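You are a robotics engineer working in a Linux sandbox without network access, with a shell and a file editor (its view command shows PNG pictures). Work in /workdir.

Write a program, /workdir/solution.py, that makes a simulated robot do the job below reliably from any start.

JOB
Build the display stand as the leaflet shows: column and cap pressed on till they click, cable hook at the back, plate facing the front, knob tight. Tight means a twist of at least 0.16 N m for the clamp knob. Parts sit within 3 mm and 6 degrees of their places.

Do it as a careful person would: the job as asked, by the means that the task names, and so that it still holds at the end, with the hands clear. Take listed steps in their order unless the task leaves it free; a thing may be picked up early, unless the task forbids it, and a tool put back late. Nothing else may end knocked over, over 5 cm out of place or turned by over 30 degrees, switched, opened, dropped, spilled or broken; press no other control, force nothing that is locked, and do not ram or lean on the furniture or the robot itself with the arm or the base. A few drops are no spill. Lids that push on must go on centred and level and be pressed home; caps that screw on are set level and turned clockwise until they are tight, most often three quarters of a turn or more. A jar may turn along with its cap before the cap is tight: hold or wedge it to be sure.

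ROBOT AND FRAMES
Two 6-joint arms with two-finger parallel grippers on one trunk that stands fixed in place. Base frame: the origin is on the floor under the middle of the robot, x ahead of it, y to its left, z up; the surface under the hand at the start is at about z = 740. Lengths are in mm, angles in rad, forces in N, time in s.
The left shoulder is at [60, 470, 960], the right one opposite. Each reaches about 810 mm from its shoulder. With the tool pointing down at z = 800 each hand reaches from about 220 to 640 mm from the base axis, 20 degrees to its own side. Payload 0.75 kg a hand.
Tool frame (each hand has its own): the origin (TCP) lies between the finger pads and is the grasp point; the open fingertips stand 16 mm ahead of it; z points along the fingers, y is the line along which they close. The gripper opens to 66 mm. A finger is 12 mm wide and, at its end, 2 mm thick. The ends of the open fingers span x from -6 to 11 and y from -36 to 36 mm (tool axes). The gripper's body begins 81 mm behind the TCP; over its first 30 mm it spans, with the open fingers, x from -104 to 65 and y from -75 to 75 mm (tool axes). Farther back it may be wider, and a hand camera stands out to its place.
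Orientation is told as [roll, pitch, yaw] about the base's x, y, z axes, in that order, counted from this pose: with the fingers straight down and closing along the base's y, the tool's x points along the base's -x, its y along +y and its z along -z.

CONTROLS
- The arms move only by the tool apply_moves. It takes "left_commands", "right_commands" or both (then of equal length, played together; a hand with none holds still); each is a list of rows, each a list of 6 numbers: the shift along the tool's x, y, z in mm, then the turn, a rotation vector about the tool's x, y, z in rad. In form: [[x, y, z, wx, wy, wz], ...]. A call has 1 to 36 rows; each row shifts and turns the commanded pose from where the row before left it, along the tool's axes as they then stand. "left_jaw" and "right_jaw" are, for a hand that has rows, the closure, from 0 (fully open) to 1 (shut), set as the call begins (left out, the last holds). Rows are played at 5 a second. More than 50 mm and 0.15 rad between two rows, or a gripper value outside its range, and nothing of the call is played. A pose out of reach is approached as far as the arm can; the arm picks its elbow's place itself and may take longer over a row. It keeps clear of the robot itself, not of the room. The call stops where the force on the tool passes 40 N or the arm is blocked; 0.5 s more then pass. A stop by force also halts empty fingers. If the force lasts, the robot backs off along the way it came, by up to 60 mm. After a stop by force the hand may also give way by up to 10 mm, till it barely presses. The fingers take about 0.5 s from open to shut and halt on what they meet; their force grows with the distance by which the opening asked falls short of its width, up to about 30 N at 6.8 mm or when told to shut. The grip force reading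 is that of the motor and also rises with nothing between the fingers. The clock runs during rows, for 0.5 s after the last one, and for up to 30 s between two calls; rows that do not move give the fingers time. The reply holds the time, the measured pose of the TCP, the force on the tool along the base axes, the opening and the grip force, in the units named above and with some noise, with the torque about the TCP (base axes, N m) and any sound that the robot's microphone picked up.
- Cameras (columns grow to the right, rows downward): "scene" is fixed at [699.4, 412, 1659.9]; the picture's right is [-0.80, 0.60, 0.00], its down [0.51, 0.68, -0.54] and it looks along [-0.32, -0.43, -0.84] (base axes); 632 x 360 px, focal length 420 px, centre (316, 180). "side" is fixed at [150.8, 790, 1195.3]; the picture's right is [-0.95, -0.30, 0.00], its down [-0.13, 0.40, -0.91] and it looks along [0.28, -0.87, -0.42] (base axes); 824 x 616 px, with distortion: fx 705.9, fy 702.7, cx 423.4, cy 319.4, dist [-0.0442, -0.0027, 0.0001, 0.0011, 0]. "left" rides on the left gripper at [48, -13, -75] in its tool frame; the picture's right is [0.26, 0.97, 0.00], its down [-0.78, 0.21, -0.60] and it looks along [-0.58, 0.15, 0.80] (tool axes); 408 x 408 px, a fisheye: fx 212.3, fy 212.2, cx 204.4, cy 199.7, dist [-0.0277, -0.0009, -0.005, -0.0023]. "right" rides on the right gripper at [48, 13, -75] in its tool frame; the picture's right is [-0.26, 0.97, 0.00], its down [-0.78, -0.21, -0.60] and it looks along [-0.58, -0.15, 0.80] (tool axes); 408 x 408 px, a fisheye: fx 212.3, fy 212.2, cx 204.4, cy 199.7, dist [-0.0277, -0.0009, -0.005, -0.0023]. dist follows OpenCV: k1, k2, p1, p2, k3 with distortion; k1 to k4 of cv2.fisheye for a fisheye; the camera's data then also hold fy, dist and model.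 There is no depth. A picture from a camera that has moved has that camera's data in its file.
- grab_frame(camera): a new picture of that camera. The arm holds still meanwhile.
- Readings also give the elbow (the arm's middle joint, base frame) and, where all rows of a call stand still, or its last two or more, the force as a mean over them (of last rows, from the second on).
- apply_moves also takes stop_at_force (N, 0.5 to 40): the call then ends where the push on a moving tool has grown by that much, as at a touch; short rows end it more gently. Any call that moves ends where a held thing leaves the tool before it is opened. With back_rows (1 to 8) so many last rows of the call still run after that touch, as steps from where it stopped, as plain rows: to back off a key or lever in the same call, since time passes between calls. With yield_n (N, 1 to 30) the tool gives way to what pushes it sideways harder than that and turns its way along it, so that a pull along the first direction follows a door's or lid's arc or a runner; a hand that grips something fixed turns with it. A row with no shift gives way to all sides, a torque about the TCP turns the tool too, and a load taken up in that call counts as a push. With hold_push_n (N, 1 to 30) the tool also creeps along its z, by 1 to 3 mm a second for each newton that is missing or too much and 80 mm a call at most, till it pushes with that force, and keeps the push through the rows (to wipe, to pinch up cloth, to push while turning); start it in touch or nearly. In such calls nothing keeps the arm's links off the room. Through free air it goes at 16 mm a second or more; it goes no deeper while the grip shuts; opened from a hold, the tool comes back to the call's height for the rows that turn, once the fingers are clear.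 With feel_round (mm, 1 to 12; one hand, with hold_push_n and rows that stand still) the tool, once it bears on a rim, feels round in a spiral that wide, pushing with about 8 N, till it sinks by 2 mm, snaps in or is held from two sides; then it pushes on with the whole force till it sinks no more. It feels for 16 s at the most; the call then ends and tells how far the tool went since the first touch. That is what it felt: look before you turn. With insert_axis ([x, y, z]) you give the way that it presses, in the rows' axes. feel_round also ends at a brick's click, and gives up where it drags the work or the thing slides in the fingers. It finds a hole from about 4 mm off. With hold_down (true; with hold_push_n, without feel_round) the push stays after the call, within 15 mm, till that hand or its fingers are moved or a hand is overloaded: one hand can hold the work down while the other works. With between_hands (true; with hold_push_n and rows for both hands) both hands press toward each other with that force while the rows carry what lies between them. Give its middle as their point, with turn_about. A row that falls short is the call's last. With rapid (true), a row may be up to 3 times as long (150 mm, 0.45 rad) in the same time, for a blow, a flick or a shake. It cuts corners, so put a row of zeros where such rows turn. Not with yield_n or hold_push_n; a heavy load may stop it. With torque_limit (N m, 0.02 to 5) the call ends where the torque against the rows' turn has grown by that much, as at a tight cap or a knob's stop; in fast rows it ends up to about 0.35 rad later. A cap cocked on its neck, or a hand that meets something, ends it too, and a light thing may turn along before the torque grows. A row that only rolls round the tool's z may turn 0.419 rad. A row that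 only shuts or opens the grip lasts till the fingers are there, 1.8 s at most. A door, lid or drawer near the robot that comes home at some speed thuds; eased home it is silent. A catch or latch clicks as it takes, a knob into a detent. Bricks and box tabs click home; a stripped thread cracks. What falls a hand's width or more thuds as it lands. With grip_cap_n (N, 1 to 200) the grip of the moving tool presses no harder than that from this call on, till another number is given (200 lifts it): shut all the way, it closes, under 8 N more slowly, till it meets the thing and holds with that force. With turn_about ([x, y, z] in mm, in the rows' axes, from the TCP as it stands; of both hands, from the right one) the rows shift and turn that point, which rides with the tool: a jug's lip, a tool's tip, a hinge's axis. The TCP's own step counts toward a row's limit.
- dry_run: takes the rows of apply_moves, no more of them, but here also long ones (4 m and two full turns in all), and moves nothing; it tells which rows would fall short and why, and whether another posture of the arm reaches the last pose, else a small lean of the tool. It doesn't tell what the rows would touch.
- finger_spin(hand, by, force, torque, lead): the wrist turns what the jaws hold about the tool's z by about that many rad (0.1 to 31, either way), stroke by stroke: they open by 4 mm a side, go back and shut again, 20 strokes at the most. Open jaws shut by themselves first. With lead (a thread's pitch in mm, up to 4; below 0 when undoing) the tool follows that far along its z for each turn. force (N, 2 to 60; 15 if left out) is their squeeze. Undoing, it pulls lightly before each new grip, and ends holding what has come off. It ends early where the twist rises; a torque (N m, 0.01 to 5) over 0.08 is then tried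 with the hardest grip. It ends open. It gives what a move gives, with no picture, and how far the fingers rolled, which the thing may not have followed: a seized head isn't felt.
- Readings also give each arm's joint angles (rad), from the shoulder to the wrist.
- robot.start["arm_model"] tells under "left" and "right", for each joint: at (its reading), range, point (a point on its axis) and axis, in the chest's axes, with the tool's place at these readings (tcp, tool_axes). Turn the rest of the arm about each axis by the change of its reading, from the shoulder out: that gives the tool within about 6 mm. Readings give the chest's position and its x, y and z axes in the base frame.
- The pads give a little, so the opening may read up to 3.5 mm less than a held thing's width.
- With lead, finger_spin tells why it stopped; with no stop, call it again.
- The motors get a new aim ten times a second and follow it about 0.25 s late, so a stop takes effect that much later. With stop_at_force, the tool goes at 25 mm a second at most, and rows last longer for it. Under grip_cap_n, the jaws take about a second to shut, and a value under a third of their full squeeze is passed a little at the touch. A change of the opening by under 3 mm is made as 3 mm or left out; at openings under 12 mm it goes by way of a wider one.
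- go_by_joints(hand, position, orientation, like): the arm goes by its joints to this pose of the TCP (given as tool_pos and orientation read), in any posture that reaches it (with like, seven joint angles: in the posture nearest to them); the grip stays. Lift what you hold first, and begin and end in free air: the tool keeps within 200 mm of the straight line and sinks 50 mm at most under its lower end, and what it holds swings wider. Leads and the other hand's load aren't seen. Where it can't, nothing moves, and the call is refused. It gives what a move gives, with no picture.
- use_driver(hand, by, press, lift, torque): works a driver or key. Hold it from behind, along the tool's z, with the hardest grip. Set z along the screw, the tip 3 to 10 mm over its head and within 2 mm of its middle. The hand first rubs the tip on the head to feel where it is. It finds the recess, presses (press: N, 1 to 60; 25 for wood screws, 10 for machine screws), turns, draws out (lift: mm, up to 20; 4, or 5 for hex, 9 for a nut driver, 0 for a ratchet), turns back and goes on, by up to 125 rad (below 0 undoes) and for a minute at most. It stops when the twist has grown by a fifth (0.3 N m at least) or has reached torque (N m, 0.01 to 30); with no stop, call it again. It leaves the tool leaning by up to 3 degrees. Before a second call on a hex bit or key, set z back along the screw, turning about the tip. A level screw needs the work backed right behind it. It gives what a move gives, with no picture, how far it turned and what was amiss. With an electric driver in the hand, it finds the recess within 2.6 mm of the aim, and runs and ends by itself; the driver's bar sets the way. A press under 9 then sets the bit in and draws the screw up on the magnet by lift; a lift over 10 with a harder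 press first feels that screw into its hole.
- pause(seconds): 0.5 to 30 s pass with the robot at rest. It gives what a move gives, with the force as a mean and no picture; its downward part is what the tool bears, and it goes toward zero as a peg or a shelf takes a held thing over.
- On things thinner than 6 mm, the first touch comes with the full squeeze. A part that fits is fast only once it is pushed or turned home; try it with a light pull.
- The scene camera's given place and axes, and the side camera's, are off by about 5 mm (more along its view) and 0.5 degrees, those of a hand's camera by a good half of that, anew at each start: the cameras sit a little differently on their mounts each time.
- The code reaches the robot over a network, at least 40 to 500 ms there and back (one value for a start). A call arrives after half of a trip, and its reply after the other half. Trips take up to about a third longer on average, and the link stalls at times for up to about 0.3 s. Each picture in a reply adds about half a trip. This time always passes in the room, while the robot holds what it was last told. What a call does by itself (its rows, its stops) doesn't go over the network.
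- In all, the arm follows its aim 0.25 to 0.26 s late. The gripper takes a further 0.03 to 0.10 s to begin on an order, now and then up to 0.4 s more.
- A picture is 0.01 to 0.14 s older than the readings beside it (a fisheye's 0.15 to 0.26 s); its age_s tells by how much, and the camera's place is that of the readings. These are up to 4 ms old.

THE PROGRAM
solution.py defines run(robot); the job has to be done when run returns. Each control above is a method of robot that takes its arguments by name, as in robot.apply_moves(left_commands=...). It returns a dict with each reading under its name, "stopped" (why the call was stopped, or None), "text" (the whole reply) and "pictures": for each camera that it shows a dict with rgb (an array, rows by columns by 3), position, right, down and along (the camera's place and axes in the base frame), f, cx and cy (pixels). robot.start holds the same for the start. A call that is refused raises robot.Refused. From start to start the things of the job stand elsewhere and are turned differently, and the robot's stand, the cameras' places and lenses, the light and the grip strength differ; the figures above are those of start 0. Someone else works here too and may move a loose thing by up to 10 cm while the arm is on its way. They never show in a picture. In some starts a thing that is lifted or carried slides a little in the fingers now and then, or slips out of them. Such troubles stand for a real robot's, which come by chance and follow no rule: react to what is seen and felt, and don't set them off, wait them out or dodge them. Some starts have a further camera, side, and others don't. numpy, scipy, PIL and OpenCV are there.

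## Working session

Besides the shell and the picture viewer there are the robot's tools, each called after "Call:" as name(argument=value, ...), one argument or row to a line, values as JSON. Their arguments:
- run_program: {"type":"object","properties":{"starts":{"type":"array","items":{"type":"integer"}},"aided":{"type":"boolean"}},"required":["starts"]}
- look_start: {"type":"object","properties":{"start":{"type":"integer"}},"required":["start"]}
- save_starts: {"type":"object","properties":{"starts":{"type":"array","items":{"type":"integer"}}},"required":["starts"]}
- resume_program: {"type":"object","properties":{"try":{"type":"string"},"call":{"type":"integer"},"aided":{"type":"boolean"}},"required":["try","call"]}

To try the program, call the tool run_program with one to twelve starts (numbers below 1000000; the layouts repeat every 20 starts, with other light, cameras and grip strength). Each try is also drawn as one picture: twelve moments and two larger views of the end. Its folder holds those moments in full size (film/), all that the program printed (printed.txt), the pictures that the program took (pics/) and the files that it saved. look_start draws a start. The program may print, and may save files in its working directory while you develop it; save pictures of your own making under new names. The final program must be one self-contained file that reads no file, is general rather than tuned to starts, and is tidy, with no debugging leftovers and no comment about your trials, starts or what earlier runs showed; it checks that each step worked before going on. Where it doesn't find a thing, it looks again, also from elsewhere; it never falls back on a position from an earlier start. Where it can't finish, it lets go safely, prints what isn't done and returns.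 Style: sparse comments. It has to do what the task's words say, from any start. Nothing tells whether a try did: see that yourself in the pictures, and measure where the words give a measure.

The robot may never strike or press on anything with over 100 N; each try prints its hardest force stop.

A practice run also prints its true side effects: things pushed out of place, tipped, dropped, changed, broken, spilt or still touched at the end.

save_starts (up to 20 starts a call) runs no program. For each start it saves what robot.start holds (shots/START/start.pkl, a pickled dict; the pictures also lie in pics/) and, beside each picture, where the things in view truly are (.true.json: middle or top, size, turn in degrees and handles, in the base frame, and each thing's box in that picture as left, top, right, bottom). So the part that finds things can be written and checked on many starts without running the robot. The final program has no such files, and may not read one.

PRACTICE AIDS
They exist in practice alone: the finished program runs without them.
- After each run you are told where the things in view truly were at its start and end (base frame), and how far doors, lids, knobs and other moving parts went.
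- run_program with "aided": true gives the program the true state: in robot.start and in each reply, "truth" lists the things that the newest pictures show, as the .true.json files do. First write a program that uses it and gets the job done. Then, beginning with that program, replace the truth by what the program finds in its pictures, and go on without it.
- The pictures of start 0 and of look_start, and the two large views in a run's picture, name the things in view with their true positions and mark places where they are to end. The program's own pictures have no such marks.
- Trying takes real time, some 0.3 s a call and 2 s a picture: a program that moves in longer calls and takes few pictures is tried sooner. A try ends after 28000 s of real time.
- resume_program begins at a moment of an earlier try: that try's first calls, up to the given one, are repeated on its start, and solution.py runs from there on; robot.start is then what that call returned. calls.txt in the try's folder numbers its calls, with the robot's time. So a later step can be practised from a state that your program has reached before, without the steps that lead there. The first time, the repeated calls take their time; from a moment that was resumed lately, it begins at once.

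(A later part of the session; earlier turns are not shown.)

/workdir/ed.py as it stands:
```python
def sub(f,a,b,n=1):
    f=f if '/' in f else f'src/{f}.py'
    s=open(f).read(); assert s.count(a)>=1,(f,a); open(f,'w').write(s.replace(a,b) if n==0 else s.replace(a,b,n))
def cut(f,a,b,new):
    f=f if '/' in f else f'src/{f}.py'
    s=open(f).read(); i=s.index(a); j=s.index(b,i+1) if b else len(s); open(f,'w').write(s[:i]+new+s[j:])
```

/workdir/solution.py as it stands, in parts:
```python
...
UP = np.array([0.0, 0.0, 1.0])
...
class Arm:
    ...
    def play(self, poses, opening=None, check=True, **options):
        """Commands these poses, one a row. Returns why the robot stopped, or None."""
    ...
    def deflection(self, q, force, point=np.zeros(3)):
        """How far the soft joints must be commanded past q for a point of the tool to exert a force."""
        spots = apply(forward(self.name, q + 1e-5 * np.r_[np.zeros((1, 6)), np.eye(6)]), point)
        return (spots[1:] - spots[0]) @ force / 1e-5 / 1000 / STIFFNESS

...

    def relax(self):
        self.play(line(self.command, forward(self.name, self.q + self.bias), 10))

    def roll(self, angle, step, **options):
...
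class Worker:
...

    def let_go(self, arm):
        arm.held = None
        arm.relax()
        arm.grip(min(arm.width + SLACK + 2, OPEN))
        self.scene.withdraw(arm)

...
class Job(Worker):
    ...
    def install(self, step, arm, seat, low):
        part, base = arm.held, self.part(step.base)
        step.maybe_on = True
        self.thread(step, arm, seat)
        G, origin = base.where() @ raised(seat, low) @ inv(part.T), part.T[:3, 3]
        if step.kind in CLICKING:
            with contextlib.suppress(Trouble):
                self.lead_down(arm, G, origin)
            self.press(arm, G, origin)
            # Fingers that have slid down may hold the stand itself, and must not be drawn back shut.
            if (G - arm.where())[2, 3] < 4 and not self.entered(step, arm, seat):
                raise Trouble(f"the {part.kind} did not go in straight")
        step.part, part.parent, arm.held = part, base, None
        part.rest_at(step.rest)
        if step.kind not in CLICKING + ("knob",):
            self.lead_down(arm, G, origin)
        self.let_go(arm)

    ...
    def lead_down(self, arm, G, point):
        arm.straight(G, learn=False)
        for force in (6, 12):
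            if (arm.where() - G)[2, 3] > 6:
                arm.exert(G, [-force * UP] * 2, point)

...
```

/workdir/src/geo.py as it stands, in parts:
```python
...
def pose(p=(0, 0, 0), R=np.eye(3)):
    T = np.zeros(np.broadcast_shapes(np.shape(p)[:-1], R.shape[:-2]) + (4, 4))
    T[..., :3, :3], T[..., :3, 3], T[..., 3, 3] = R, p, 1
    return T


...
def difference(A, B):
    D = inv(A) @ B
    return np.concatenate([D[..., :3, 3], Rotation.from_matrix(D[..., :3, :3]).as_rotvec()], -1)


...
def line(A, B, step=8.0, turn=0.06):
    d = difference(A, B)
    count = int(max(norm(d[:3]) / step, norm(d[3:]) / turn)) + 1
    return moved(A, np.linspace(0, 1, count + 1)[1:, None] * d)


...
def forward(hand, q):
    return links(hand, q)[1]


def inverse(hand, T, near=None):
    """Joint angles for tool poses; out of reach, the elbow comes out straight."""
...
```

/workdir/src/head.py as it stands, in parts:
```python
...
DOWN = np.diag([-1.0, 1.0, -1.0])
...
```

```bash
cd /workdir; cat src/parts.py; sed -n 1,140p src/plan.py; cat exp/dbg.py
```

```text
# The parts, in mm: each has its origin at the bottom of its bore or stub, and x toward the stand's front

FOOT_TOP, STUB_TOP, COLUMN_LENGTH, STUD_X, STUD_TOP, CAP_PLUG, CAP_TOP = 14.0, 56.0, 200.0, 70.0, 79.0, 7.8, 17.7
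# In how many turns about its upright axis a part looks the same
TURNS = {"foot": 1, "column": 4, "boot": 4, "clip": 1, "spacer": 4, "arm": 1, "washer": 12, "plate": 1, "cap": 4,
         "knob": 12}
REVERSIBLE = ("spacer", "washer")


def disc(r):
    return square(2 * r, r), r


def sleeve(width, height, r=4.5, taper=0.0):
    s = Shape()
    s.prism(square(width, r), r, 0, height, taper=taper, bore=(square(37.5, 0.5), 0.5))
    return s


def make_shapes():
    s = {name: Shape() for name in ("column", "washer", "plate", "cap", "knob")}
    s["board"] = Shape(3.0)
    s["board"].prism(rect(-150.2, 150.2, -320.4, 320.4, 13), 13, -8, 0, fillet=1.0, rims=(0.3, 1), sides=0)
    s["foot"] = Shape(2.0)
    s["foot"].prism(np.array([[119.5, -78.3], [119.5, 78.3], [-9.4, 49.4], [-9.4, -49.4]]), 25.5, 0, FOOT_TOP,
                    fillet=3.0, rims=(0.4, 1))
    s["foot"].prism(square(28.7, 0.3), 0.3, FOOT_TOP, 48.2, fillet=0.1, rims=(0.5, 0))
    s["foot"].prism(square(28.7, 0.3), 0.3, 48.2, STUB_TOP, taper=1.75, fillet=0.1, rims=(0, 1))
    bore = square(29.3, 0.5), 0.5
    s["column"].prism(square(36, 4), 4, 0, COLUMN_LENGTH, fillet=0.3, bore=bore)
    s["column"].rim(square(36, 4), 4, 12, 1, 0, 0, 1, painted=True)
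    s["boot"] = sleeve(56.4, 19.8, taper=5.0)
    s["clip"] = sleeve(47, 14)
    s["clip"].wire(lift([[-23.5, -12], [-42, -12], [-47.4, -6.4], [-47.4, 6.4], [-42, 12], [-32, 12]], 7), 2.8)
    s["spacer"] = sleeve(45, 35, 4.2)
    s["arm"] = sleeve(49, 34.2)
    s["arm"].prism(rect(22, STUD_X, -13, 13, 0.1), 0.1, 0, 34.2, sides=0)
    s["arm"].prism(square(26, 13) + [STUD_X, 0], 13, 0, 34.2)
    s["arm"].prism(square(7.2, 3.6) + [STUD_X, 0], 3.6, 34.2, STUD_TOP, rims=(0, 1))
    s["washer"].prism(*disc(12.9), 0, 5, bore=disc(4.3))
    s["plate"].prism(*disc(12.9), 0, 26.2, bore=disc(4.1))
    s["plate"].prism(rect(7, 46, -7, 7, 0.5), 0.5, 0, 26.2, sides=0)
    s["plate"].prism(square(92, 9), 9, 45, 48.2, frame=pose([0, 0, 13.2], ry(np.pi / 2)), fillet=0.5)
    s["cap"].prism(square(25.8, 1), 1, 0, 1.3, taper=-1.3, fillet=0.1, rims=(0.5, 0), sides=0)
    s["cap"].prism(square(28.4, 1), 1, 1.3, CAP_PLUG, fillet=0.1, rims=(0.5, 0))
    s["cap"].prism(square(37, 4.2), 4.2, CAP_PLUG, 15.7, fillet=0.1)
    s["cap"].prism(square(37, 4.2), 4.2, 15.7, CAP_TOP, taper=2.1, fillet=0.1, rims=(0, 0.6), sides=0)
    s["knob"].prism(*disc(15.7), 5, 17, bore=disc(3.9))
    s["knob"].prism(*disc(9), 0, 5, bore=disc(3.9), rims=(0.3, 0), sides=0)
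    return {name: shape.done() for name, shape in s.items()}


def make_finger():
    """One finger, with y counted from its gripping face."""
    s = Shape()
    s.solid([[7.6, 0, 16], [-1.1, 0, 15.4], [7.6, 1.5, 16], [-1.1, 1.5, 15.4], [10.1, 3.95, 12], [-25.1, 6.9, -52],
             [19.5, 6, -40], [19.5, 26, -40], [-22, 7.5, -60], [-22, 26, -60], [20, 8, -60], [20, 26, -60]])
    s.solid([[x, y, z] for y in (7.5, 26.5) for x, z in ((19, -40), (26, -46), (29.5, -52), (28, -58), (19, -62))])
    s.box(-18, 21, 8, 26.5, -81, -60)
    return s.done()


def make_gripper():
    s = Shape()
    for box in ((-22, 24, -75, 75, -100, -78), (36, 66, -28, 28, -98, -70),
                (-104, -58, -22, 22, -135, -92), (-60, -20, -15, 15, -135, -105),
                (-25, 30, -30, 30, -160, -100), (-25, 25, -25, 25, -220, -160)):
        s.box(*box)
    return s.done()


def finger_edges(width):
    s = Shape(1.0)
    s.corners = [FINGER.points]
    for side in (1, -1):
        for a, b, n1, n2, weight in (([7.6, 0.05, 16], [-1.1, 0, 15.4], [0, -1, 0], [0, 0, 1], 2),
                                     ([-1.75, 0.37, 12], [-25.1, 6.9, -52], [0, -1, 0.1], [-1, 0, 0.3], 1),
                                     ([10.1, 3.95, 12], [17.5, 20.1, -25], [1, 0, 0.2], [0, 1, 0.3], 1)):
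            flip, shift = np.array([1, side, 1]), np.array([0, width / 2, 0])
            s.edge((a + shift) * flip, (b + shift) * flip, n1 * flip, n2 * flip, weight=weight)
    return s.done()


def block(*box):
    s = Shape()
    s.box(*box)
    return s.done()


def inner_middle(shape):
    points = shape.centre + shape.half * np.random.default_rng(0).uniform(-1, 1, (20000, 3))
    return points[shape.distance(points) < 0].mean(0)


def ways_to_lie(kind):
    """The poses in which a part can lie on level ground, with its middle over the origin; the upright one first."""
    planes, middle = planes_of(SHAPES[kind].points), MIDDLES[kind]
    found = {}
    for plane in planes[np.argsort(planes[:, 2])]:
        down, height = plane[:3], -plane @ np.r_[middle, 1]
        R = Rotation.align_vectors([-UP], [down])[0].as_matrix()
        around = middle + (rz(np.arange(8) * np.pi / 4) @ [2, 0, -height]) @ R
        if (around @ planes[:, :3].T + planes[:, 3]).max() < 0.02:
            key = tuple(down.round(1) + 0.0) if TURNS[kind] == 1 else round(down[2], 1)
            found.setdefault(key, pose(height * UP, R) @ pose(-middle))
    return [T for T in found.values() if T[2, 2] > -0.9 or kind not in REVERSIBLE]


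SHAPES = make_shapes()
MIDDLES = {kind: inner_middle(shape) for kind, shape in SHAPES.items()}
RESTS = {kind: ways_to_lie(kind)[:1 if kind in ("foot", "washer") else None] for kind in TURNS}
FINGER, GRIPPER = make_finger(), make_gripper()


# Choosing grasps and places

APPROACH, LIFT, HOVER = 60.0, 45.0, 15.0
STAGING = 1.5
SLACK = 12.0
# The plate creeps along as the knob is turned, so it starts this far the other way
PLATE_LEAD = 0.17
# How far a part tips forward on its post
SAG = {"arm": 0.025, "plate": 0.04}
RINGS = {"boot": 19.8, "clip": 14.0, "spacer": 35.0, "arm": 34.2}

# Where the pads go: point, width there, number of directions, extra cost
HOLDS = {
    "foot": [((0, 0, 32), 29, 4, 0)],
    "column": [((0, 0, z), 36, 4, cost) for z, cost in ((172, 0), (145, 0.1), (118, 0.1), (95, 0.3), (45, 0.8))],
    "boot": [((0, 0, 11), 53, 4, 0)],
    "clip": [((0, 0, 9.5), 47, 2, 0)],
    "spacer": [((0, 0, 21), 45, 4, 0)],
    "arm": [((38, 0, 20), 26, 2, 0), ((0, 0, 20), 49, 2, 0.2)],
    "washer": [((0, 0, z), 26, 12, cost) for z, cost in ((1.5, 0), (3, 0.35), (7.5, 0.9))],
    "plate": [((0, 0, 17), 26, 2, 0), ((-4, 0, 20), 26, 2, 0.3), ((25, 0, 17), 14, 2, 1.0)],
    "cap": [((0, 0, 12), 37, 4, 0), ((0, 0, 9), 37, 4, 0.3)],
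    "knob": [((0, 0, 12), 31.5, 12, 0)],
}


class OutOfReach(Trouble):
    """No grasp was found."""


def turns_of(kind):
    return pose(R=rz(np.arange(TURNS[kind]) * 2 * np.pi / TURNS[kind]))


def tilt(tools):
    return np.pi - lean(tools)


class Grasps:
    """Tool poses in a part's frame. Those of one family differ only by a turn that leaves the part the same."""

    def __init__(self, kind, tool, width, cost, family, least):
        self.kind, self.tool, self.least = kind, np.array(tool), least
        self.width, self.cost = np.broadcast_to(width, len(tool)), np.broadcast_to(cost, len(tool))
        self.family = np.unique(family, axis=0, return_inverse=True)[1].ravel()

    def best_of_family(self, cost):
        least = [cost[..., self.family == f].min(-1) for f in range(self.family.max() + 1)]
        return np.stack(least, -1)[..., self.family]

    def gaps(self, tools, obstacles, chosen):
        """The open hand's distance from obstacles, for a row of poses for each of the chosen grasps."""
        gap = np.zeros(tools.shape[:2])
        for width in np.unique(self.width[chosen]):
            k = chosen & (self.width == width)
            gap[k] = empty_hand(width + SLACK).gap(tools[k].reshape(-1, 4, 4), obstacles, 8).reshape(k.sum(), -1)
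        return gap


@functools.cache
def all_grasps(kind):
    rows = []
    for index, (point, width, count, cost) in enumerate(HOLDS[kind]):
        for angle, k in itertools.product(np.radians(np.arange(-180, 180, 7.5)), range(count)):
            tool = aim(point, 2 * np.pi * k / count, angle) @ pose(-PAD * [kind != "knob", 1, 1])
            rows.append((tool, width, cost + 0.3 * (angle < -0.01), (index, angle, k * (TURNS[kind] == 1))))
    grasps = Grasps(kind, *zip(*rows), 0.8)
    way_in = backed(grasps.tool[:, None], np.array([0, 15, 30, 45]))
    fits = grasps.gaps(way_in, [(SHAPES[kind], pose())], np.ones(len(rows), bool)).min(1) > 1
    return Grasps(kind, *zip(*itertools.compress(rows, fits)), 0.8)


def present_grasp(arm):
    kind = arm.held.kind
    return Grasps(kind, turns_of(kind) @ inv(arm.held.T), round(arm.width + 1.5), 0.0, [0] * TURNS[kind], -1.5)


class Step:
    """The place of one part: on a post of its base, whose tip it meets at the height entry over its seat."""

    def __init__(self, kind, base, seat, tip, fall, before):
        self.kind, self.base, self.entry, self.fall = kind, base, tip - seat[2], fall
        self.seat = pose(seat, rz(PLATE_LEAD * (kind == "plate")))
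        self.rest = self.seat @ pose(R=ry(SAG.get(kind, 0.0)))
        self.on_foot = next((s.on_foot for s in before if s.kind == base), pose()) @ self.seat
        self.stand = [(SHAPES["foot"], pose()), (FLOOR, pose(-BOARD_TOP * UP))]
        self.stand += [(SHAPES[s.kind], s.on_foot) for s in before]
        self.part, self.fast, self.maybe_on = None, False, False
        self.regrasps = self.searches = self.pushes = 0

    def detour(self):
        """The cost of putting the part down to take it anew."""
        return STAGING * (1 + self.regrasps)

    @functools.lru_cache(40)
    def fit(self, grasps):
        """For each grasp: how ill it suits this step, and how low over the seat the hand can bring the part."""
        heights = np.linspace(self.entry + HOVER, 0, int(self.entry / 6) + 4)
        tools = raised(self.on_foot @ grasps.tool[:, None], heights)
        angle = tilt(grasps.tool)
        steepest = {"knob": 0.1, "column": 2.0}.get(self.kind, 1.2)
        free = grasps.gaps(tools, self.stand, angle < steepest) > grasps.least + 2
        reached = np.cumprod(free, 1).sum(1)
        low = heights[np.maximum(reached - 1, 0)]
        cost = 0.008 * np.clip(low - 50, 0, None) + 3 * (low > 88) + 3 * np.clip(angle - 1, 0, None)
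        return np.where((low <= self.fall) & (angle < steepest), cost, np.inf), low


# The leaflet: part, base, seat on the base, height of the post's tip, and how far the part may be let slide
LEAFLET = (("column", "foot", (0, 0, FOOT_TOP), STUB_TOP, 0),
           ("boot", "column", (0, 0, 0), COLUMN_LENGTH, 165),
           ("clip", "column", (0, 0, 19.8), COLUMN_LENGTH, 145),
           ("spacer", "column", (0, 0, 33.8), COLUMN_LENGTH, 130),
           ("spacer", "column", (0, 0, 68.8), COLUMN_LENGTH, 95),
           ("arm", "column", (0, 0, 103.8), COLUMN_LENGTH, 40),
           ("washer", "arm", (STUD_X, 0, 34.2), STUD_TOP, 25),
           ("plate", "arm", (STUD_X, 0, 39.2), STUD_TOP, 15),
           ("cap", "column", (0, 0, COLUMN_LENGTH - CAP_PLUG), COLUMN_LENGTH, 0),
           ("knob", "arm", (STUD_X, 0, 65.4), STUD_TOP, 0))


def make_steps():
    steps = []
    for entry in LEAFLET:
        steps.append(Step(*entry, list(steps)))
    return steps


# Drawn by its stub, the foot rolls like a cart whose axle lies this far ahead of the stub.
AXLE = 132.0


def trail(F, directions, lengths, step=10.0):
    """The poses of the foot as its stub is drawn along straight lines."""
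    poses, yaw = [], heading(F)
    for gone in np.arange(step, lengths.max() + 1, step):
        yaw = yaw - (gone <= lengths) * np.sin(directions - yaw) * step / AXLE
        poses.append(pose(F[..., :3, 3] + np.minimum(gone, lengths)[:, None] * rz(directions)[..., 0], rz(yaw)))
    return np.stack(poses, 1)

import time
CUR={}; LOG=[]; T0=time.time(); FROM=None; SNAP=True
def pr(*a): print(f'[{JOB.robot.n}]',*a,flush=True)
def fmt(T): return f'({T[0,3]:.1f},{T[1,3]:.1f},{T[2,3]:.1f} y{np.degrees(heading(T)):.1f} t{np.degrees(lean(T)):.1f})'
def f6(d): return '['+' '.join(f'{x:.1f}' for x in d*spread_of(1,57.3))+']'
def overlay(view,items,scale=2,gamma=0.7):
    im=cv2.resize((255*(view.rgb/255.)**gamma).astype(np.uint8),None,fx=scale,fy=scale,interpolation=cv2.INTER_CUBIC)
    for shape,X,others in items:
        p,t,m,w,c=view.edges(shape,X,others)
        if not len(p): continue
        uv,n,J=view.linearise(X,p,t,m); o,st=view.search(uv,n,1)
        for q,a,b in zip(uv,o,st):
            cv2.circle(im,tuple(((q+0.5)*scale*16-8).astype(int)),12,(0,255,0) if abs(a)<0.8 and b>0.3 else (255,0,255),-1,cv2.LINE_AA,4)
    return im
def snap(view,things,tag):
    im=overlay(view,[(t.shape,inv(view.node.T)@t.where(),[(o.shape,o.where()) for o in things if o is not t]) for t in things])
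    cv2.imwrite(f'v{JOB.robot.n:04d}_{tag}.jpg',im[...,::-1])
def wrap_method(cls,name,before=None,after=None):
    f=getattr(cls,name)
    def g(s,*a,**k):
        m=before(s,*a,**k) if before else None
        r=f(s,*a,**k)
        if after: after(r,m,s,*a,**k)
        return r
    setattr(cls,name,g)
def true_of(kind,near):
    c=[t for t in JOB.robot.truth or [] if NAMES.get(t['name'],[0])[0]==kind]
    if not c: return ''
    t=min(c,key=lambda t:norm(t['centre']-near[:3,3])); return f"true{t['centre']} y{t['yaw']-90:.0f} t{t['tilt']} mine{apply(near,NAMES[t['name']][1]).round(0)}"
def _refit(r,m,s,view,thing,**k):
    pr(f'    refit {thing.kind} {r:.2f} moved {f6(difference(m,thing.T))}')
    CUR['tag']=thing.kind
wrap_method(Scene,'refit',lambda s,v,t,**k:t.T,_refit)
def _cf(r,m,s,view,thing,*a):
    pr(f'    seen on post {thing.kind} {r:.2f} {fmt(thing.T)}',true_of(thing.kind,thing.where())); snap(view,s.things,'post_'+thing.kind)
wrap_method(Scene,'choose_fit',None,_cf)
wrap_method(Scene,'find',None,lambda r,m,s,kinds,views,*a:pr('  find',kinds,len(views),'views; missing',r))
def _call(r,m,s,control,**o):
    for l in r['text'].split('\n'):
        if not l.startswith(('t:','left_','right_','chest','stops so far','head pan')) and 'joints allow' not in l and l.strip(): pr('   >>',l[:200])
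wrap_method(Arm,'call',None,_call)
def _settle(r,m,s,G,*a,**k): pr(f'    settle {r:.1f} in {JOB.robot.n-m} calls {f6(difference(G,s.where()))}')
wrap_method(Arm,'settle',lambda s,*a,**k:JOB.robot.n,_settle)
wrap_method(Worker,'reach',lambda s,arm,part,tool,w:pr(f'  reach {arm.name} {part.kind} at {fmt(part.where())} tilt {np.degrees(tilt(part.where()@tool)):.0f} q {arm.solve(part.where()@tool)}',true_of(part.kind,part.where())))
wrap_method(Worker,'pick',None,lambda r,m,s,arm,part,tool,w:pr(f'  picked width {arm.width} off {f6(difference(pose(PAD),part.T@tool@pose(PAD)))}'))
wrap_method(Worker,'put',lambda s,arm,spot:pr('  put',fmt(spot)))
wrap_method(Worker,'drag',lambda s,arm,foot,tool,path:pr('  drag',fmt(path[0]),fmt(path[-1])),lambda r,m,s,arm,foot,*a:pr('  dragged',fmt(foot.T),true_of('foot',foot.T)))
def _inst(s,step,arm,seat,low): CUR.update(step=step,seat=seat); pr(f'  install {step.kind} {arm.name} low {low:.0f} entry {step.entry:.0f} tilt {np.degrees(tilt(s.part(step.base).where()@seat@inv(arm.held.T))):.0f}')
wrap_method(Job,'install',_inst,lambda r,m,s,*a:CUR.clear())
_look0=Worker.look
def _look(s,arm,*d,**k):
    try: return _look0(s,arm,*d,**k)
    finally:
        snap(s.views[-1],s.scene.things,d[0].kind if d else 'x')
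        if 'step' in CUR and arm.held: pr('     on seat',f6(difference(s.part(CUR['step'].base).where()@CUR['seat'],arm.held.where())))
Worker.look=_look
wrap_method(Arm,'exert',None,lambda r,m,s,G,forces,*a,**k:pr(f'    exert {norm(forces[0]):.0f} d {(s.where()-G)[:3,3].round(1)} F {JOB.robot.last[s.name+"_force"]}'))
wrap_method(Arm,'roll',None,lambda r,m,arm,a,st,**k:pr(f'    roll {a:.2f} to {arm.q[5]:.2f} twist {arm.twist} w {arm.width} {r}'))
wrap_method(Arm,'learn',None,lambda r,m,arm,short,side:pr(f'        learn {arm.name[0]} short {(1e3*short).round()} side {side.round(1)} bias {(1e3*arm.bias).round()} lag {(1e3*arm.lag).round()}'))
wrap_method(Arm,'grip',None,lambda r,m,arm,o:pr(f'    grip {o:.0f} -> {arm.width}'))
wrap_method(Arm,'feel_for_hole',lambda arm:pr('    feel'))
wrap_method(Worker,'rake',lambda s,arm,part,tool,pull:pr('  rake',pull),lambda r,m,s,arm,part,*a:pr('  raked',fmt(part.T),true_of(part.kind,part.T)))
wrap_method(Worker,'find_again',lambda s,t:pr('  find_again',t.kind))
wrap_method(Job,'push_home',lambda s,t:pr('  push_home',t.kind))
wrap_method(Job,'press_with_tips',lambda s,t:pr('  press_with_tips',t.kind))
wrap_method(Job,'seek',lambda s,t:pr('  seek',t.kind))
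wrap_method(Room,'withdraw',lambda s,a:pr('    withdraw',a.name))
def _anch(r,m,s,view): pr('    anchor',r)
wrap_method(Scene,'anchor',None,_anch)
def _surv(r,m,s):
    for t in s.scene.things: pr('   ',t.kind,fmt(t.T),true_of(t.kind,t.T))
wrap_method(Job,'survey',None,_surv)
wrap_method(Job,'twist_home',None,lambda r,m,s,arm:pr(f'    twist_home {r} {arm.q[5]:.2f} twist {arm.twist}'))
wrap_method(Job,'swivel',lambda s,p,a:pr(f'  swivel {np.degrees(a):.1f}'))
class Stop(Exception): pass
TROUBLES=[0]; MOST=9; LIMIT=8500
def _rec(s,t):
    TROUBLES[0]+=t is not None
    if TROUBLES[0]>MOST: raise Stop()
wrap_method(Worker,'recover',_rec)
def _adv(s,*a):
    if time.time()-T0>LIMIT: raise Stop()
    name=a[0].kind if a else 'near'; ck_save(s,name); pr('==',name,f'real {time.time()-T0:.0f} sim {JOB.robot.t:.0f}')
wrap_method(Job,'advance',_adv)
def run(robot):
    try: run2(robot)
    except Stop: print('STOPPED: too many troubles')
def run2(robot):
    global JOB
    if FROM:
        JOB=ck_load(robot,FROM)
        try: JOB.build()
        except Defeat as t: print('gave up',t)
        JOB.clear_hands()
    else:
        JOB=Job(Counter(robot)); JOB.run()
    pr('end',f'real {time.time()-T0:.0f}')
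```

```bash
cd /workdir; grep -v -E " learn |anchor" runs/033_start139/printed.txt | awk -F'[][]' '$2>=418 && $2<=440' | cut -c1-220; sed -n '420,436p' runs/033_start139/calls.txt | cut -c1-400; ls runs/033_start139 | head -30
```

```text
[418]     refit knob 0.57 moved [0.1 0.1 0.0 -0.0 -0.0 -0.0]
[418]     settle 1.0 in 0 calls [0.2 -0.3 1.9 -0.1 0.1 -0.2]
[419]     settle 1.5 in 0 calls [1.0 0.1 2.0 -0.0 0.4 -0.1]
[420]     grip 0 -> 29.4
[422]     refit knob 0.77 moved [0.7 -0.1 -0.0 0.0 -0.8 0.4]
[422]   picked width 29.4 off [-0.6 0.0 -1.9 0.0 0.4 -0.2]
[422] == knob real 3348 sim 970
[422]   install knob right low 0 entry 14 tilt 2
[424]     refit knob 0.65 moved [0.1 -0.1 0.2 -0.1 0.2 0.2]
[424]     refit foot 0.88 moved [0.1 0.1 0.0 -0.0 -0.0 -0.0]
[424]      on seat [2.3 3.3 26.5 -0.0 -0.3 0.3]
[426]     settle 0.8 in 2 calls [0.4 -0.1 1.3 0.1 0.1 -0.2]
[427]     feel
[428]    >> the right tool went since the first touch: [-1.5, -2.5, -5.4]
[428]    >> stopped in row 2 (right hand): it sank and bears again, or is held from two sides; the commanded pose is now the measured one
[429]     refit knob 0.73 moved [-0.2 -0.1 0.2 -0.0 -0.7 0.2]
[429]      on seat [0.7 0.6 7.8 -0.4 1.2 0.5]
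[431]    >> heard: thud
[431]     grip 43 -> 43.0
[431]     withdraw right
[432] == knob real 3476 sim 998
[434]     refit foot 0.80 moved [-0.2 -0.2 -0.0 0.0 0.0 0.0]
[434]     seen on post knob 0.00 (70.0,0.0,65.4 y0.0 t0.0) true[36.0, 163.0, 38.0] y-49 t90 mine[453. -87. 939.]
[436]     refit foot 0.86 moved [-0.0 0.1 -0.0 -0.0 -0.0 -0.0]
[436]     seen on post knob 0.00 (70.0,0.0,65.4 y0.0 t0.0) true[36.0, 163.0, 38.0] y-49 t90 mine[454. -88. 939.]
[438]     refit foot 0.83 moved [-0.1 -0.2 0.0 0.0 0.0 0.1]
[438]     seen on post knob 0.00 (70.0,0.0,65.4 y0.0 t0.0) true[36.0, 163.0, 38.0] y-49 t90 mine[454. -87. 939.]
[438] == knob real 3526 sim 1011
[438]   seek knob
420 967.1 s apply_moves
421 969.5 s apply_moves
422 969.8 s grab_frame
423 977.3 s apply_moves
424 977.6 s grab_frame
425 981.2 s apply_moves
426 982.6 s apply_moves
427 984.6 s apply_moves
428 989.8 s apply_moves
429 990.0 s grab_frame
430 993.0 s apply_moves
431 994.9 s apply_moves
432 997.8 s apply_moves
433 1000.9 s apply_moves
434 1001.1 s grab_frame
435 1005.9 s apply_moves
436 1006.1 s grab_frame
calls.txt
ck_0026_column.pkl
ck_0047_column.pkl
ck_0057_column.pkl
ck_0074_boot.pkl
ck_0074_column.pkl
ck_0086_boot.pkl
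ck_0097_boot.pkl
ck_0108_boot.pkl
ck_0110_clip.pkl
ck_0119_clip.pkl
ck_0127_clip.pkl
ck_0134_clip.pkl
ck_0142_clip.pkl
ck_0149_clip.pkl
ck_0158_clip.pkl
ck_0168_clip.pkl
ck_0171_spacer.pkl
ck_0179_spacer.pkl
ck_0181_spacer.pkl
ck_0189_spacer.pkl
ck_0214_spacer.pkl
ck_0223_spacer.pkl
ck_0234_spacer.pkl
ck_0236_spacer.pkl
ck_0245_spacer.pkl
ck_0263_spacer.pkl
ck_0266_arm.pkl
ck_0274_arm.pkl
ck_0276_arm.pkl
```

```bash
cd /workdir; cat exp/ck.py; cat exp/util.py; cat src/room.py | sed -n 60,144p
```

```text
import pickle,io,os
class Counter:
    def __init__(s,robot,n=0): s.__dict__.update(r=robot,n=n,start=robot.start,Refused=robot.Refused,truth=robot.start.get('truth'),last=robot.start,t=0)
    def __getattr__(s,k):
        f=getattr(s.r,k)
        def g(**o):
            r=f(**o); s.n+=1; s.last=r; s.t=r.get('t',s.t)
            if 'truth' in r and r.get('pictures'): s.truth=r['truth']
            return r
        return g
def ck_save(job,name):
    robot=job.robot; ids={id(v):k for k,v in SHAPES.items()}
    class P(pickle.Pickler):
        def persistent_id(self,o):
            if isinstance(o,type) and globals().get(o.__name__) is o: return ('class',o.__name__)
            if o is robot: return ('robot',0)
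            if id(o) in ids: return ('shape',ids[id(o)])
    with open(f'ck_{robot.n:04d}_{name}.pkl','wb') as f: P(f).dump(job)
def ck_load(robot,path):
    robot=Counter(robot,int(os.path.basename(path).split('_')[1]))
    class U(pickle.Unpickler):
        def persistent_load(self,p): return globals()[p[1]] if p[0]=='class' else robot if p[0]=='robot' else SHAPES[p[1]]
    return U(open(path,'rb')).load()
import pickle,time
np.set_printoptions(suppress=True,linewidth=170,precision=2)
NAMES={'display stand foot':('foot',(55,0,28)),'column boot':('boot',(0,0,10)),'cable clip':('clip',(-14,0,7)),'height spacer':('spacer',(0,0,17.5)),'stand arm':('arm',(29.5,0,39.5)),'swivel washer':('washer',(0,0,2.5)),'mounting plate':('plate',(18,0,13)),'stand column':('column',(0,0,100)),'clamp knob':('knob',(0,0,8.5)),'column cap':('cap',(0,0,9)),'cream parts board':('board',(0,0,26))}
def true_things(tl):
    out=[]
    for t in tl:
        if t['name'] not in NAMES: continue
        n,c=NAMES[t['name']]; R=rz(np.radians(t['yaw']-90))
        if n=='plate': R=R@ry(np.radians(3))
        T=pose(np.array(t['centre'])-R@c,R)
        if n not in('plate','washer') and not t['tilt']: T[2,3]=748 if n=='board' else t['foot_top_z'][0]
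        out.append((n,T,t['tilt']))
    return out
    return [(GRIPPER, tool), (JAWS, tool), (FOREARM, fore)]


class Room:
    def __init__(self):
        self.things, self.fixtures = [], []
        self.random = np.random.default_rng(0)

    def obstacles(self, skip=()):
        things = [(t.shape, t.where()) for t in self.things if t not in skip and t.root().parent is None]
        return [(FLOOR, pose()), (PLATFORM, pose())] + self.fixtures + things

    def gap(self, arm, q, cloud, obstacles, limit=FAR):
        fore, tool = arm.links(q)
        return np.minimum(cloud.gap(tool, obstacles, limit), FOREARM_CLOUD.gap(fore, obstacles, limit))

    def route(self, arm, goal, cloud, margin=20.0):
        """Joint readings, a row apart, that lead to the goal through free air."""
        obstacles = self.obstacles() + bodies(arm.partner)
        ends = np.array([arm.q, goal])
        tools = arm.links(ends)[1]
        room_at_ends = self.gap(arm, ends, cloud, obstacles)
        known = {}

        def free(i, j):
            if (i, j) not in known:
                path = joint_line(arm.name, stops[i], stops[j], 14, 0.1)
                away = [apart(T, arm.links(path)[1], 100) for T in tools]
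                need = np.minimum(margin, np.min(room_at_ends[:, None] - 1 + margin / 100 * np.array(away), 0))
                known[i, j] = (self.gap(arm, path, cloud, obstacles) >= need).all()
            return known[i, j]

        stops = list(ends)
        for extra in (0, 10, 30, 60):
            while len(stops) < 2 + extra:
                share = self.random.choice([0, 1, self.random.random()])
                T = forward(arm.name, ends[0] + share * (ends[1] - ends[0]))
                T[:3, 3] += self.random.normal(size=3) * extra + UP * self.random.uniform(20, 200)
                T[:2, 3] += unit((shoulder(arm.name) - T[:3, 3])[:2]) * self.random.uniform(0, 120)
                q = inverse(arm.name, T, ends[0] + share * (ends[1] - ends[0]))
                if np.isfinite(strain(q)):
                    stops.append(q)
            length = norm((np.array(stops)[:, None] - stops) * [1, 1, 1, 0.5, 0.5, 0.3]) + 0.05
            ways = [(0, 1)] + [(0, i, 1) for i in range(2, len(stops))]
            ways += [(0, i, j, 1) for i, j in itertools.permutations(range(2, len(stops)), 2)]
            for way in sorted(ways, key=lambda w: length[w[:-1], w[1:]].sum()):
                legs = sorted(zip(way, way[1:]), key=lambda leg: min(leg))
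                if all(known.get(leg, True) for leg in legs) and all(free(*leg) for leg in legs):
                    return np.concatenate([joint_line(arm.name, stops[i], stops[j]) for i, j in zip(way, way[1:])])
        if margin > 10:
            return self.route(arm, goal, cloud, margin / 2)
        raise Trouble(f"no free way for the {arm.name} arm")

    def travel(self, arm, goal, opening=None):
        if not np.isfinite(strain(goal, True)):
            raise Trouble(f"the {arm.name} arm cannot reach that far")
        if arm.adrift:
            arm.renew_command()
        path = self.route(arm, goal, hand_cloud(max(opening or 0, arm.width), arm.held))
        eased = np.vstack([(arm.q + path[0]) / 2, path[:-1], (3 * path[-1] + np.vstack([arm.q, path])[-2]) / 4, goal])
        stopped = arm.follow(eased, opening)
        if stopped or np.abs(arm.q - goal).max() > 0.15:
            raise Trouble(f"the {arm.name} arm did not arrive ({stopped or 'other posture'})")

    def withdraw(self, arm):
        """Draws the hand straight out into free air."""
        T, cloud, obstacles = arm.where(), hand_cloud(arm.width, arm.held), self.obstacles()
        back, home = -T[:3, 2], unit((shoulder(arm.name) - T[:3, 3]) * [1, 1, 0])
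        best = -np.inf, T
        for length, way in itertools.product((60, 90, 120), (back, UP, back + unit(back * [1, 1, 0]), back + home)):
            G = pose(length * unit(way)) @ T
            path = arm.chain(line(T, G, 5))
            gap = self.gap(arm, np.vstack([arm.q, path]), cloud, obstacles)
            merit = min(gap[-1], 15) + 5 * min(gap.min() - min(gap[0], 4), 0) - length / 30 - min(strain(path[-1]), 20)
            best = max(best, (merit, G), key=lambda b: b[0])
        arm.straight(best[1], learn=False)


def joint_line(hand, a, b, step=26.0, turn=0.12):
    T = forward(hand, a + np.linspace(0, 1, 9)[:, None] * (b - a))
    d = difference(T[:-1], T[1:])
    count = int(8 * max(norm(d[:, :3]).max() / step, norm(d[:, 3:]).max() / turn, np.abs(b - a).max() / 8 / 0.15)) + 1
    return a + np.linspace(0, 1, count + 1)[1:, None] * (b - a)
```

```bash
cd /workdir; ls runs/033_start139 | grep -v -E "^ck_|^v0" ; ls runs/033_start139/film; grep -E "^\[42[2-9]\]" runs/033_start139/printed.txt | cut -c1-200; cat build.py; ls exp; for s in 122 124 126 127 130 131 132 134 135 136 138; do echo == $s; grep -v -E " learn |anchor" runs/033_start$s/printed.txt | sed -n '/install knob/,/seen on post knob/p' | grep -E "on seat|feel|went since|seen on post|settle" | cut -c1-150; done
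```

```text
calls.txt
film
film.png
pics
printed.txt
solution.py
00_0s.png
01_42s.png
02_112s.png
03_183s.png
04_257s.png
05_358s.png
06_492s.png
07_688s.png
08_914s.png
09_1132s.png
10_1333s.png
11_1519s.png
[422]     refit knob 0.77 moved [0.7 -0.1 -0.0 0.0 -0.8 0.4]
[422]   picked width 29.4 off [-0.6 0.0 -1.9 0.0 0.4 -0.2]
[422] == knob real 3348 sim 970
[422]   install knob right low 0 entry 14 tilt 2
[423]         learn r short [  4.   3. -12.   0.  -1.   1.] side [-1.   1.   1.   0.1 -1.  -1. ] bias [  2. -23. -13.  -0.  -1.   1.] lag [ 5. 16.  5.  3.  2.  3.]
[424]     refit knob 0.65 moved [0.1 -0.1 0.2 -0.1 0.2 0.2]
[424]     refit foot 0.88 moved [0.1 0.1 0.0 -0.0 -0.0 -0.0]
[424]      on seat [2.3 3.3 26.5 -0.0 -0.3 0.3]
[425]         learn r short [-1.  9. -0.  3. -4. -1.] side [ 1.   1.  -1.  -0.1 -1.   1. ] bias [  2. -19. -13.  -0.  -3.   0.] lag [ 5. 16.  5.  3.  2.  3.]
[426]         learn r short [-0. -0. -4.  1.  2. -0.] side [ 0.8  1.   1.   0.  -1.   1. ] bias [  2. -19. -15.  -0.  -2.   0.] lag [ 5. 16.  5.  3.  2.  3.]
[426]     settle 0.8 in 2 calls [0.4 -0.1 1.3 0.1 0.1 -0.2]
[427]     feel
[428]    >> the right tool went since the first touch: [-1.5, -2.5, -5.4]
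[428]    >> stopped in row 2 (right hand): it sank and bears again, or is held from two sides; the commanded pose is now the measured one
[429]     refit knob 0.73 moved [-0.2 -0.1 0.2 -0.0 -0.7 0.2]
[429]      on seat [0.7 0.6 7.8 -0.4 1.2 0.5]
import os,sys
ORDER='head geo shape parts view belief arm room find plan work job'.split()
def source(mods=None):
    return ''.join(open(f'/workdir/src/{m}.py').read() for m in (mods or ORDER) if os.path.exists(f'/workdir/src/{m}.py'))
if __name__=='__main__' and sys.argv[0].endswith('build.py'):
    s=source()+''.join('\n\n'+open(f'/workdir/exp/{e}.py').read() for e in sys.argv[1:])
    compile(s,'solution.py','exec'); open('/workdir/solution.py','w').write(s.rstrip()+'\n')
aid.py
base.py
ck.py
dbg.py
e1.py
e10.py
e11.py
e12.py
e13.py
e14.py
e15.py
e16.py
e17.py
e2.py
e20.py
e21.py
e3.py
e4.py
e5.py
e6.py
e7.py
e8.py
e9.py
j.py
plot.py
pmodels.py
util.py
== 122
[356]      on seat [0.9 0.4 26.4 -0.4 -0.7 -0.2]
[357]     settle 1.1 in 1 calls [0.4 -0.3 1.8 0.1 0.3 0.0]
[359]      on seat [1.1 -0.4 8.5 0.2 -0.2 0.2]
[364]     seen on post knob 1.00 (70.1,-0.1,71.6 y-0.0 t0.5) true[428.0, -117.0, 947.0] y-107 t2 mine[ 425. -119.  945.]
== 124
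[302]      on seat [-3.6 3.5 30.9 0.7 0.7 -1.0]
[305]     settle 1.2 in 3 calls [-0.6 -0.7 1.2 0.6 -0.1 0.5]
[306]      on seat [-1.1 0.2 20.5 0.5 0.4 -0.4]
[307]     settle 0.6 in 1 calls [-0.1 0.1 1.1 0.2 -0.0 0.4]
[309]      on seat [-0.6 -1.0 7.6 0.1 -0.0 0.2]
[314]     seen on post knob 1.00 (70.1,0.3,74.3 y0.0 t0.2) true[369.0, -20.0, 946.0] y-180 t2 mine[366. -20. 947.]
== 126
[301]      on seat [-0.5 -1.0 28.2 0.2 0.2 0.5]
[303]     settle 0.3 in 2 calls [0.1 0.0 0.5 0.1 -0.1 -0.3]
[305]      on seat [1.4 0.5 7.6 -0.1 0.1 0.4]
[310]     seen on post knob 1.00 (70.1,-0.0,71.6 y0.0 t0.9) true[391.0, -54.0, 946.0] y-88 t2 mine[392. -54. 945.]
== 127
[398]      on seat [-0.9 -0.1 29.1 0.3 -0.0 -0.4]
[401]     settle 1.9 in 3 calls [1.3 -0.8 -1.5 0.0 0.3 0.2]
[403]      on seat [0.9 -0.2 8.4 0.5 -0.0 0.1]
[408]     seen on post knob 1.00 (70.1,-0.1,71.6 y-0.0 t0.6) true[438.0, -103.0, 946.0] y-230 t2 mine[438. -99. 945.]
== 130
[392]      on seat [-0.8 5.6 28.6 1.2 0.7 -0.4]
[395]     settle 1.7 in 3 calls [0.3 -1.4 0.1 0.7 -0.0 0.2]
[396]      on seat [0.4 1.6 21.4 1.1 0.2 -0.0]
[399]     settle 1.6 in 3 calls [1.0 -0.3 2.3 0.4 0.3 0.1]
[401]      on seat [0.4 -0.1 8.8 0.5 0.3 -0.1]
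[406]     seen on post knob 1.00 (70.1,0.1,72.8 y0.0 t0.4) true[425.0, -73.0, 946.0] y-149 t2 mine[427. -73. 946.]
== 131
[358]      on seat [-1.5 5.4 28.8 1.0 -0.2 -0.8]
[360]     settle 0.5 in 2 calls [0.3 -0.3 0.3 0.3 -0.1 0.2]
[361]      on seat [-0.8 0.3 21.5 0.3 0.0 -0.2]
[361]     settle 0.8 in 0 calls [-0.7 -0.2 0.1 0.3 -0.0 0.2]
[362]     feel
[363]    >> the right tool went since the first touch: [-1.2, -0.5, -5.3]
[364]      on seat [1.0 -0.5 8.1 0.8 0.8 0.1]
[369]     seen on post knob 1.00 (70.0,0.0,71.7 y-0.0 t0.6) true[334.0, -38.0, 945.0] y-141 t3 mine[338. -42. 944.]
== 132
[334]      on seat [3.8 0.4 26.7 -0.2 -0.5 0.3]
[337]     settle 1.5 in 3 calls [-1.2 -0.7 0.2 0.0 -0.2 -0.1]
[339]      on seat [-0.6 0.7 8.2 0.2 -0.6 0.3]
[344]     seen on post knob 1.00 (70.0,0.0,74.4 y-0.0 t0.6) true[387.0, -38.0, 946.0] y-132 t2 mine[386. -43. 948.]
== 134
[550]      on seat [-1.9 -0.9 26.4 0.7 0.0 0.3]
[551]     settle 1.1 in 1 calls [0.8 -0.3 1.0 0.3 0.1 0.1]
[553]      on seat [-0.0 -1.2 7.3 0.6 -0.1 0.4]
[558]     seen on post knob 1.00 (70.2,-0.2,71.6 y-0.0 t0.5) true[466.0, -93.0, 946.0] y-126 t2 mine[466. -93. 945.]
== 135
[350]      on seat [1.4 5.4 32.4 0.8 0.3 -1.0]
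[353]     settle 2.7 in 3 calls [-0.1 -0.7 5.1 0.4 0.3 0.4]
[355]      on seat [-0.3 1.8 31.5 0.2 -0.4 -0.7]
[358]     settle 2.6 in 3 calls [0.5 -0.0 5.0 -0.1 0.7 -0.0]
[359]     feel
[360]    >> the right tool went since the first touch: [-1.6, -1.5, -5.4]
[361]      on seat [1.3 -0.8 7.7 0.3 0.5 0.1]
[366]     seen on post knob 1.00 (70.0,0.1,71.5 y-0.0 t0.6) true[369.0, -29.0, 946.0] y-51 t2 mine[373. -26. 945.]
== 136
[311]      on seat [-1.6 1.5 28.0 0.5 0.5 -0.5]
[314]     settle 2.4 in 3 calls [1.3 -1.1 -2.8 0.5 0.2 0.3]
[316]      on seat [0.3 -0.2 8.4 0.1 -0.2 -0.0]
[321]     seen on post knob 1.00 (70.0,-0.1,74.4 y-0.0 t0.3) true[412.0, -43.0, 946.0] y67 t2 mine[407. -45. 947.]
== 138
[341]      on seat [1.1 1.2 29.0 0.1 -0.2 -0.1]
[342]     settle 1.0 in 1 calls [0.9 0.1 -0.0 0.3 0.5 0.1]
[344]      on seat [0.5 -0.8 8.8 0.2 -0.3 -0.2]
[349]     seen on post knob 1.00 (70.0,-0.1,71.7 y0.0 t0.7) true[372.0, -32.0, 946.0] y-128 t2 mine[373. -30. 945.]
```

```bash
cd /workdir; cat > exp/e22.py <<'EOF'
def knob(r):
    return [(t['centre'],t['yaw'],t['tilt']) for t in r.get('truth',[]) if 'knob' in t['name'] or 'plate' in t['name']]
def run(robot):
    print(robot.start.keys(), knob(robot.start))
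    r=robot.pause(seconds=0.5)
    print({k:v for k,v in r.items() if k.startswith('right')})
    T=pose(r['right_tool_pos'],Rotation.from_euler("xyz",r['right_orientation']).as_matrix()@DOWN)
    q=inverse('right',T,np.delete(np.array(r['right_joint angles']),2))
    bias=np.array([2,-19,-15,0,-2,0])*1e-3
    G=forward('right',q+bias); print('relax by',difference(T,G))
    P=line(T,G,10); rows=difference(np.concatenate([[T],P[:-1]]),P).round(7).tolist()
    r=robot.apply_moves(right_commands=rows); print(r['text'])
    r=robot.grab_frame(camera='right'); print(knob(r))
    r=robot.apply_moves(right_commands=[[0]*6]*3,right_jaw=1-43/66); print(r['text'])
    r=robot.grab_frame(camera='right'); print(knob(r))
EOF
python3 build.py util e22
```

```text
(no output)
```

Call:
resume_program(
  try="033_start139",
  call=429,
  aided=true,
)

```text
start 139: the program ran to its end; ended at 995 s after 5 calls; force stops 0; side effects: none; picture: runs/034_start139/film.png
truly, at the start (base frame, mm): display stand foot middle [535.0, -99.0, 776.0], turned -88.0 degrees; column boot middle [646.0, 57.0, 758.0], turned -171.0 degrees; cable clip middle [512.0, 49.0, 755.0], turned 81.0 degrees; height spacer middle [538.0, 290.0, 757.0], turned -99.0 degrees; height spacer middle [397.0, 206.0, 765.0], turned 105.0 degrees; stand arm middle [435.0, -320.0, 787.0], turned 177.0 degrees; swivel washer middle [635.0, -380.0, 758.0], turned -88.0 degrees; mounting plate middle [609.0, -286.0, 799.0], turned -88.0 degrees; stand column middle [619.0, 175.0, 848.0], turned -88.0 degrees; clamp knob middle [555.0, -383.0, 756.0], turned -88.0 degrees; column cap middle [428.0, 67.0, 757.0], turned -88.0 degrees; cream parts board middle [535.0, -99.0, 774.0],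 turned -88.0 degrees
truly, at the end (base frame, mm): display stand foot middle [469.0, -77.0, 776.0], turned -65.0 degrees; column boot middle [518.0, -53.0, 772.0], turned -154.0 degrees; cable clip middle [531.0, -47.0, 789.0], turned -64.0 degrees; height spacer middle [519.0, -53.0, 848.0], turned -64.0 degrees; height spacer middle [519.0, -53.0, 813.0], turned -154.0 degrees; stand arm middle [491.0, -66.0, 905.0], turned -65.0 degrees; swivel washer middle [454.0, -83.0, 902.0], turned -121.0 degrees; mounting plate middle [439.0, -93.0, 916.0], turned -56.0 degrees; stand column middle [518.0, -53.0, 862.0], turned -155.0 degrees; clamp knob middle [453.0, -84.0, 946.0], turned -81.0 degrees; column cap middle [518.0, -53.0, 963.0], turned -65.0 degrees; cream parts board middle [534.0, -99.0, 774.0], turned -88.0 degrees; display stand leaflet middle [813.0, -88.0, 873.0], turned -90.0 degrees
e', 'left_moment', 'left_width', 'left_grasp_force', 'left_joint angles', 'left_elbow', 'right_tool_pos', 'right_orientation', 'right_force', 'right_moment', 'right_width', 'right_grasp_force', 'right_joint angles', 'right_elbow', 'chest position', 'chest axes', 'taken', 'truth', 'pictures', 'arm_model']) [([439.0, -93.0, 916.0], -55.0, 5), ([453.0, -84.0, 946.0], -82.0, 2)]
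{'right_tool_pos': [450.3, -83.5, 958.0], 'right_orientation': [0.008, -0.073, 0.428], 'right_force': [1.8, 1.6, 2.1], 'right_mean force': [2.0, 1.94, 2.4], 'right_moment': [-0.13, 0.06, 0.01], 'right_width': 29.0, 'right_grasp_force': 32.7, 'right_joint angles': [0.787, 0.681, 0.0, 0.885, -0.017, 1.504, 0.358], 'right_elbow': [226.1, -304.1, 1156.0]}
relax by [ -3.7    2.27 -15.02  -0.01  -0.03  -0.  ]
t: 992.5
left_tool_pos: [290.7, 340.0, 1022.2]
left_orientation: [-0.005, -0.007, -0.002]
left_force: [0.1, -0.1, -0.5]
left_moment: [0.01, 0.04, 0.01]
left_width: 66.0
left_grasp_force: 0.1
left_joint angles: [0.513, -0.307, 0.0, 2.018, 0.002, 1.422, 0.51]
left_elbow: [30.2, 487.0, 1264.0]
right_tool_pos: [450.7, -82.8, 961.1]
right_orientation: [0.009, -0.079, 0.428]
right_force: [0.4, 0.6, -0.8]
right_moment: [-0.05, 0.11, 0.07]
right_width: 29.0
right_grasp_force: 33.0
right_joint angles: [0.787, 0.681, 0.0, 0.876, -0.017, 1.51, 0.36]
right_elbow: [226.1, -302.9, 1156.5]
right joints allow a turn about the tool's z of: [2.618, -3.316]
chest position: [0.1, 0.0, 960.0]
chest axes: [[1.0, 0.0, 0.0001], [0.0, 1.0, 0.0], [-0.0001, 0.0, 1.0]]
[([439.0, -93.0, 916.0], -55.0, 5), ([453.0, -83.0, 949.0], -83.0, 2)]
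t: 994.7
left_tool_pos: [290.7, 340.0, 1022.2]
left_orientation: [-0.005, -0.007, -0.002]
left_force: [0.4, -0.5, -0.3]
left_mean force: [-0.17, 0.14, -0.01]
left_moment: [0.01, 0.0, -0.01]
left_width: 66.0
left_grasp_force: 0.0
left_joint angles: [0.513, -0.307, 0.0, 2.018, 0.002, 1.422, 0.51]
left_elbow: [30.2, 487.0, 1264.0]
right_tool_pos: [451.3, -82.0, 961.7]
right_orientation: [0.01, -0.082, 0.428]
right_force: [-0.3, 0.2, -1.4]
right_mean force: [1.0, 0.61, -1.52]
right_moment: [-0.03, -0.04, 0.01]
right_width: 43.0
right_grasp_force: 0.1
right_joint angles: [0.787, 0.679, 0.0, 0.874, -0.019, 1.506, 0.36]
right_elbow: [226.1, -302.9, 1156.5]
right joints allow a turn about the tool's z of: [2.618, -3.316]
chest position: [0.1, 0.0, 960.0]
chest axes: [[1.0, 0.0, 0.0], [0.0, 1.0, 0.0], [0.0, 0.0, 1.0]]
[([439.0, -93.0, 916.0], -56.0, 5), ([453.0, -84.0, 946.0], -81.0, 2)]
```

```bash
cd /workdir; cat > e1.py <<'EOF'
from ed import *
sub('arm','''    def relax(self):
        self.play(line(self.command, forward(self.name, self.q + self.bias), 10))
''','''    def relax(self, push=0.0):
        """Takes the load off the arm, but for a push downward."""
        q = self.q + self.bias + self.deflection(self.q, -push * UP)
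        self.play(line(self.command, forward(self.name, q), 10))
''')
sub('work','''    def let_go(self, arm):
        arm.held = None
        arm.relax()
''','''    def let_go(self, arm, push=0.0):
        arm.held = None
        arm.relax(push)
''')
sub('job','''            self.lead_down(arm, G, origin)
        self.let_go(arm)

    def offset''','''            self.lead_down(arm, G, origin)
        # The knob sits on the very tip of the stud, and must not rise with the hand.
        self.let_go(arm, 4 * (step.kind == "knob"))

    def offset''')
EOF
python3 e1.py; sed -i 's#FROM=None#FROM="/workdir/runs/033_start139/ck_0422_knob.pkl"#' exp/dbg.py; python3 build.py util ck dbg; sed -i 's#FROM="/workdir/runs/033_start139/ck_0422_knob.pkl"#FROM=None#' exp/dbg.py; grep -n "FROM=" solution.py exp/dbg.py
```

```text
solution.py:2597:CUR={}; LOG=[]; T0=time.time(); FROM="/workdir/runs/033_start139/ck_0422_knob.pkl"; SNAP=True
exp/dbg.py:2:CUR={}; LOG=[]; T0=time.time(); FROM=None; SNAP=True
```

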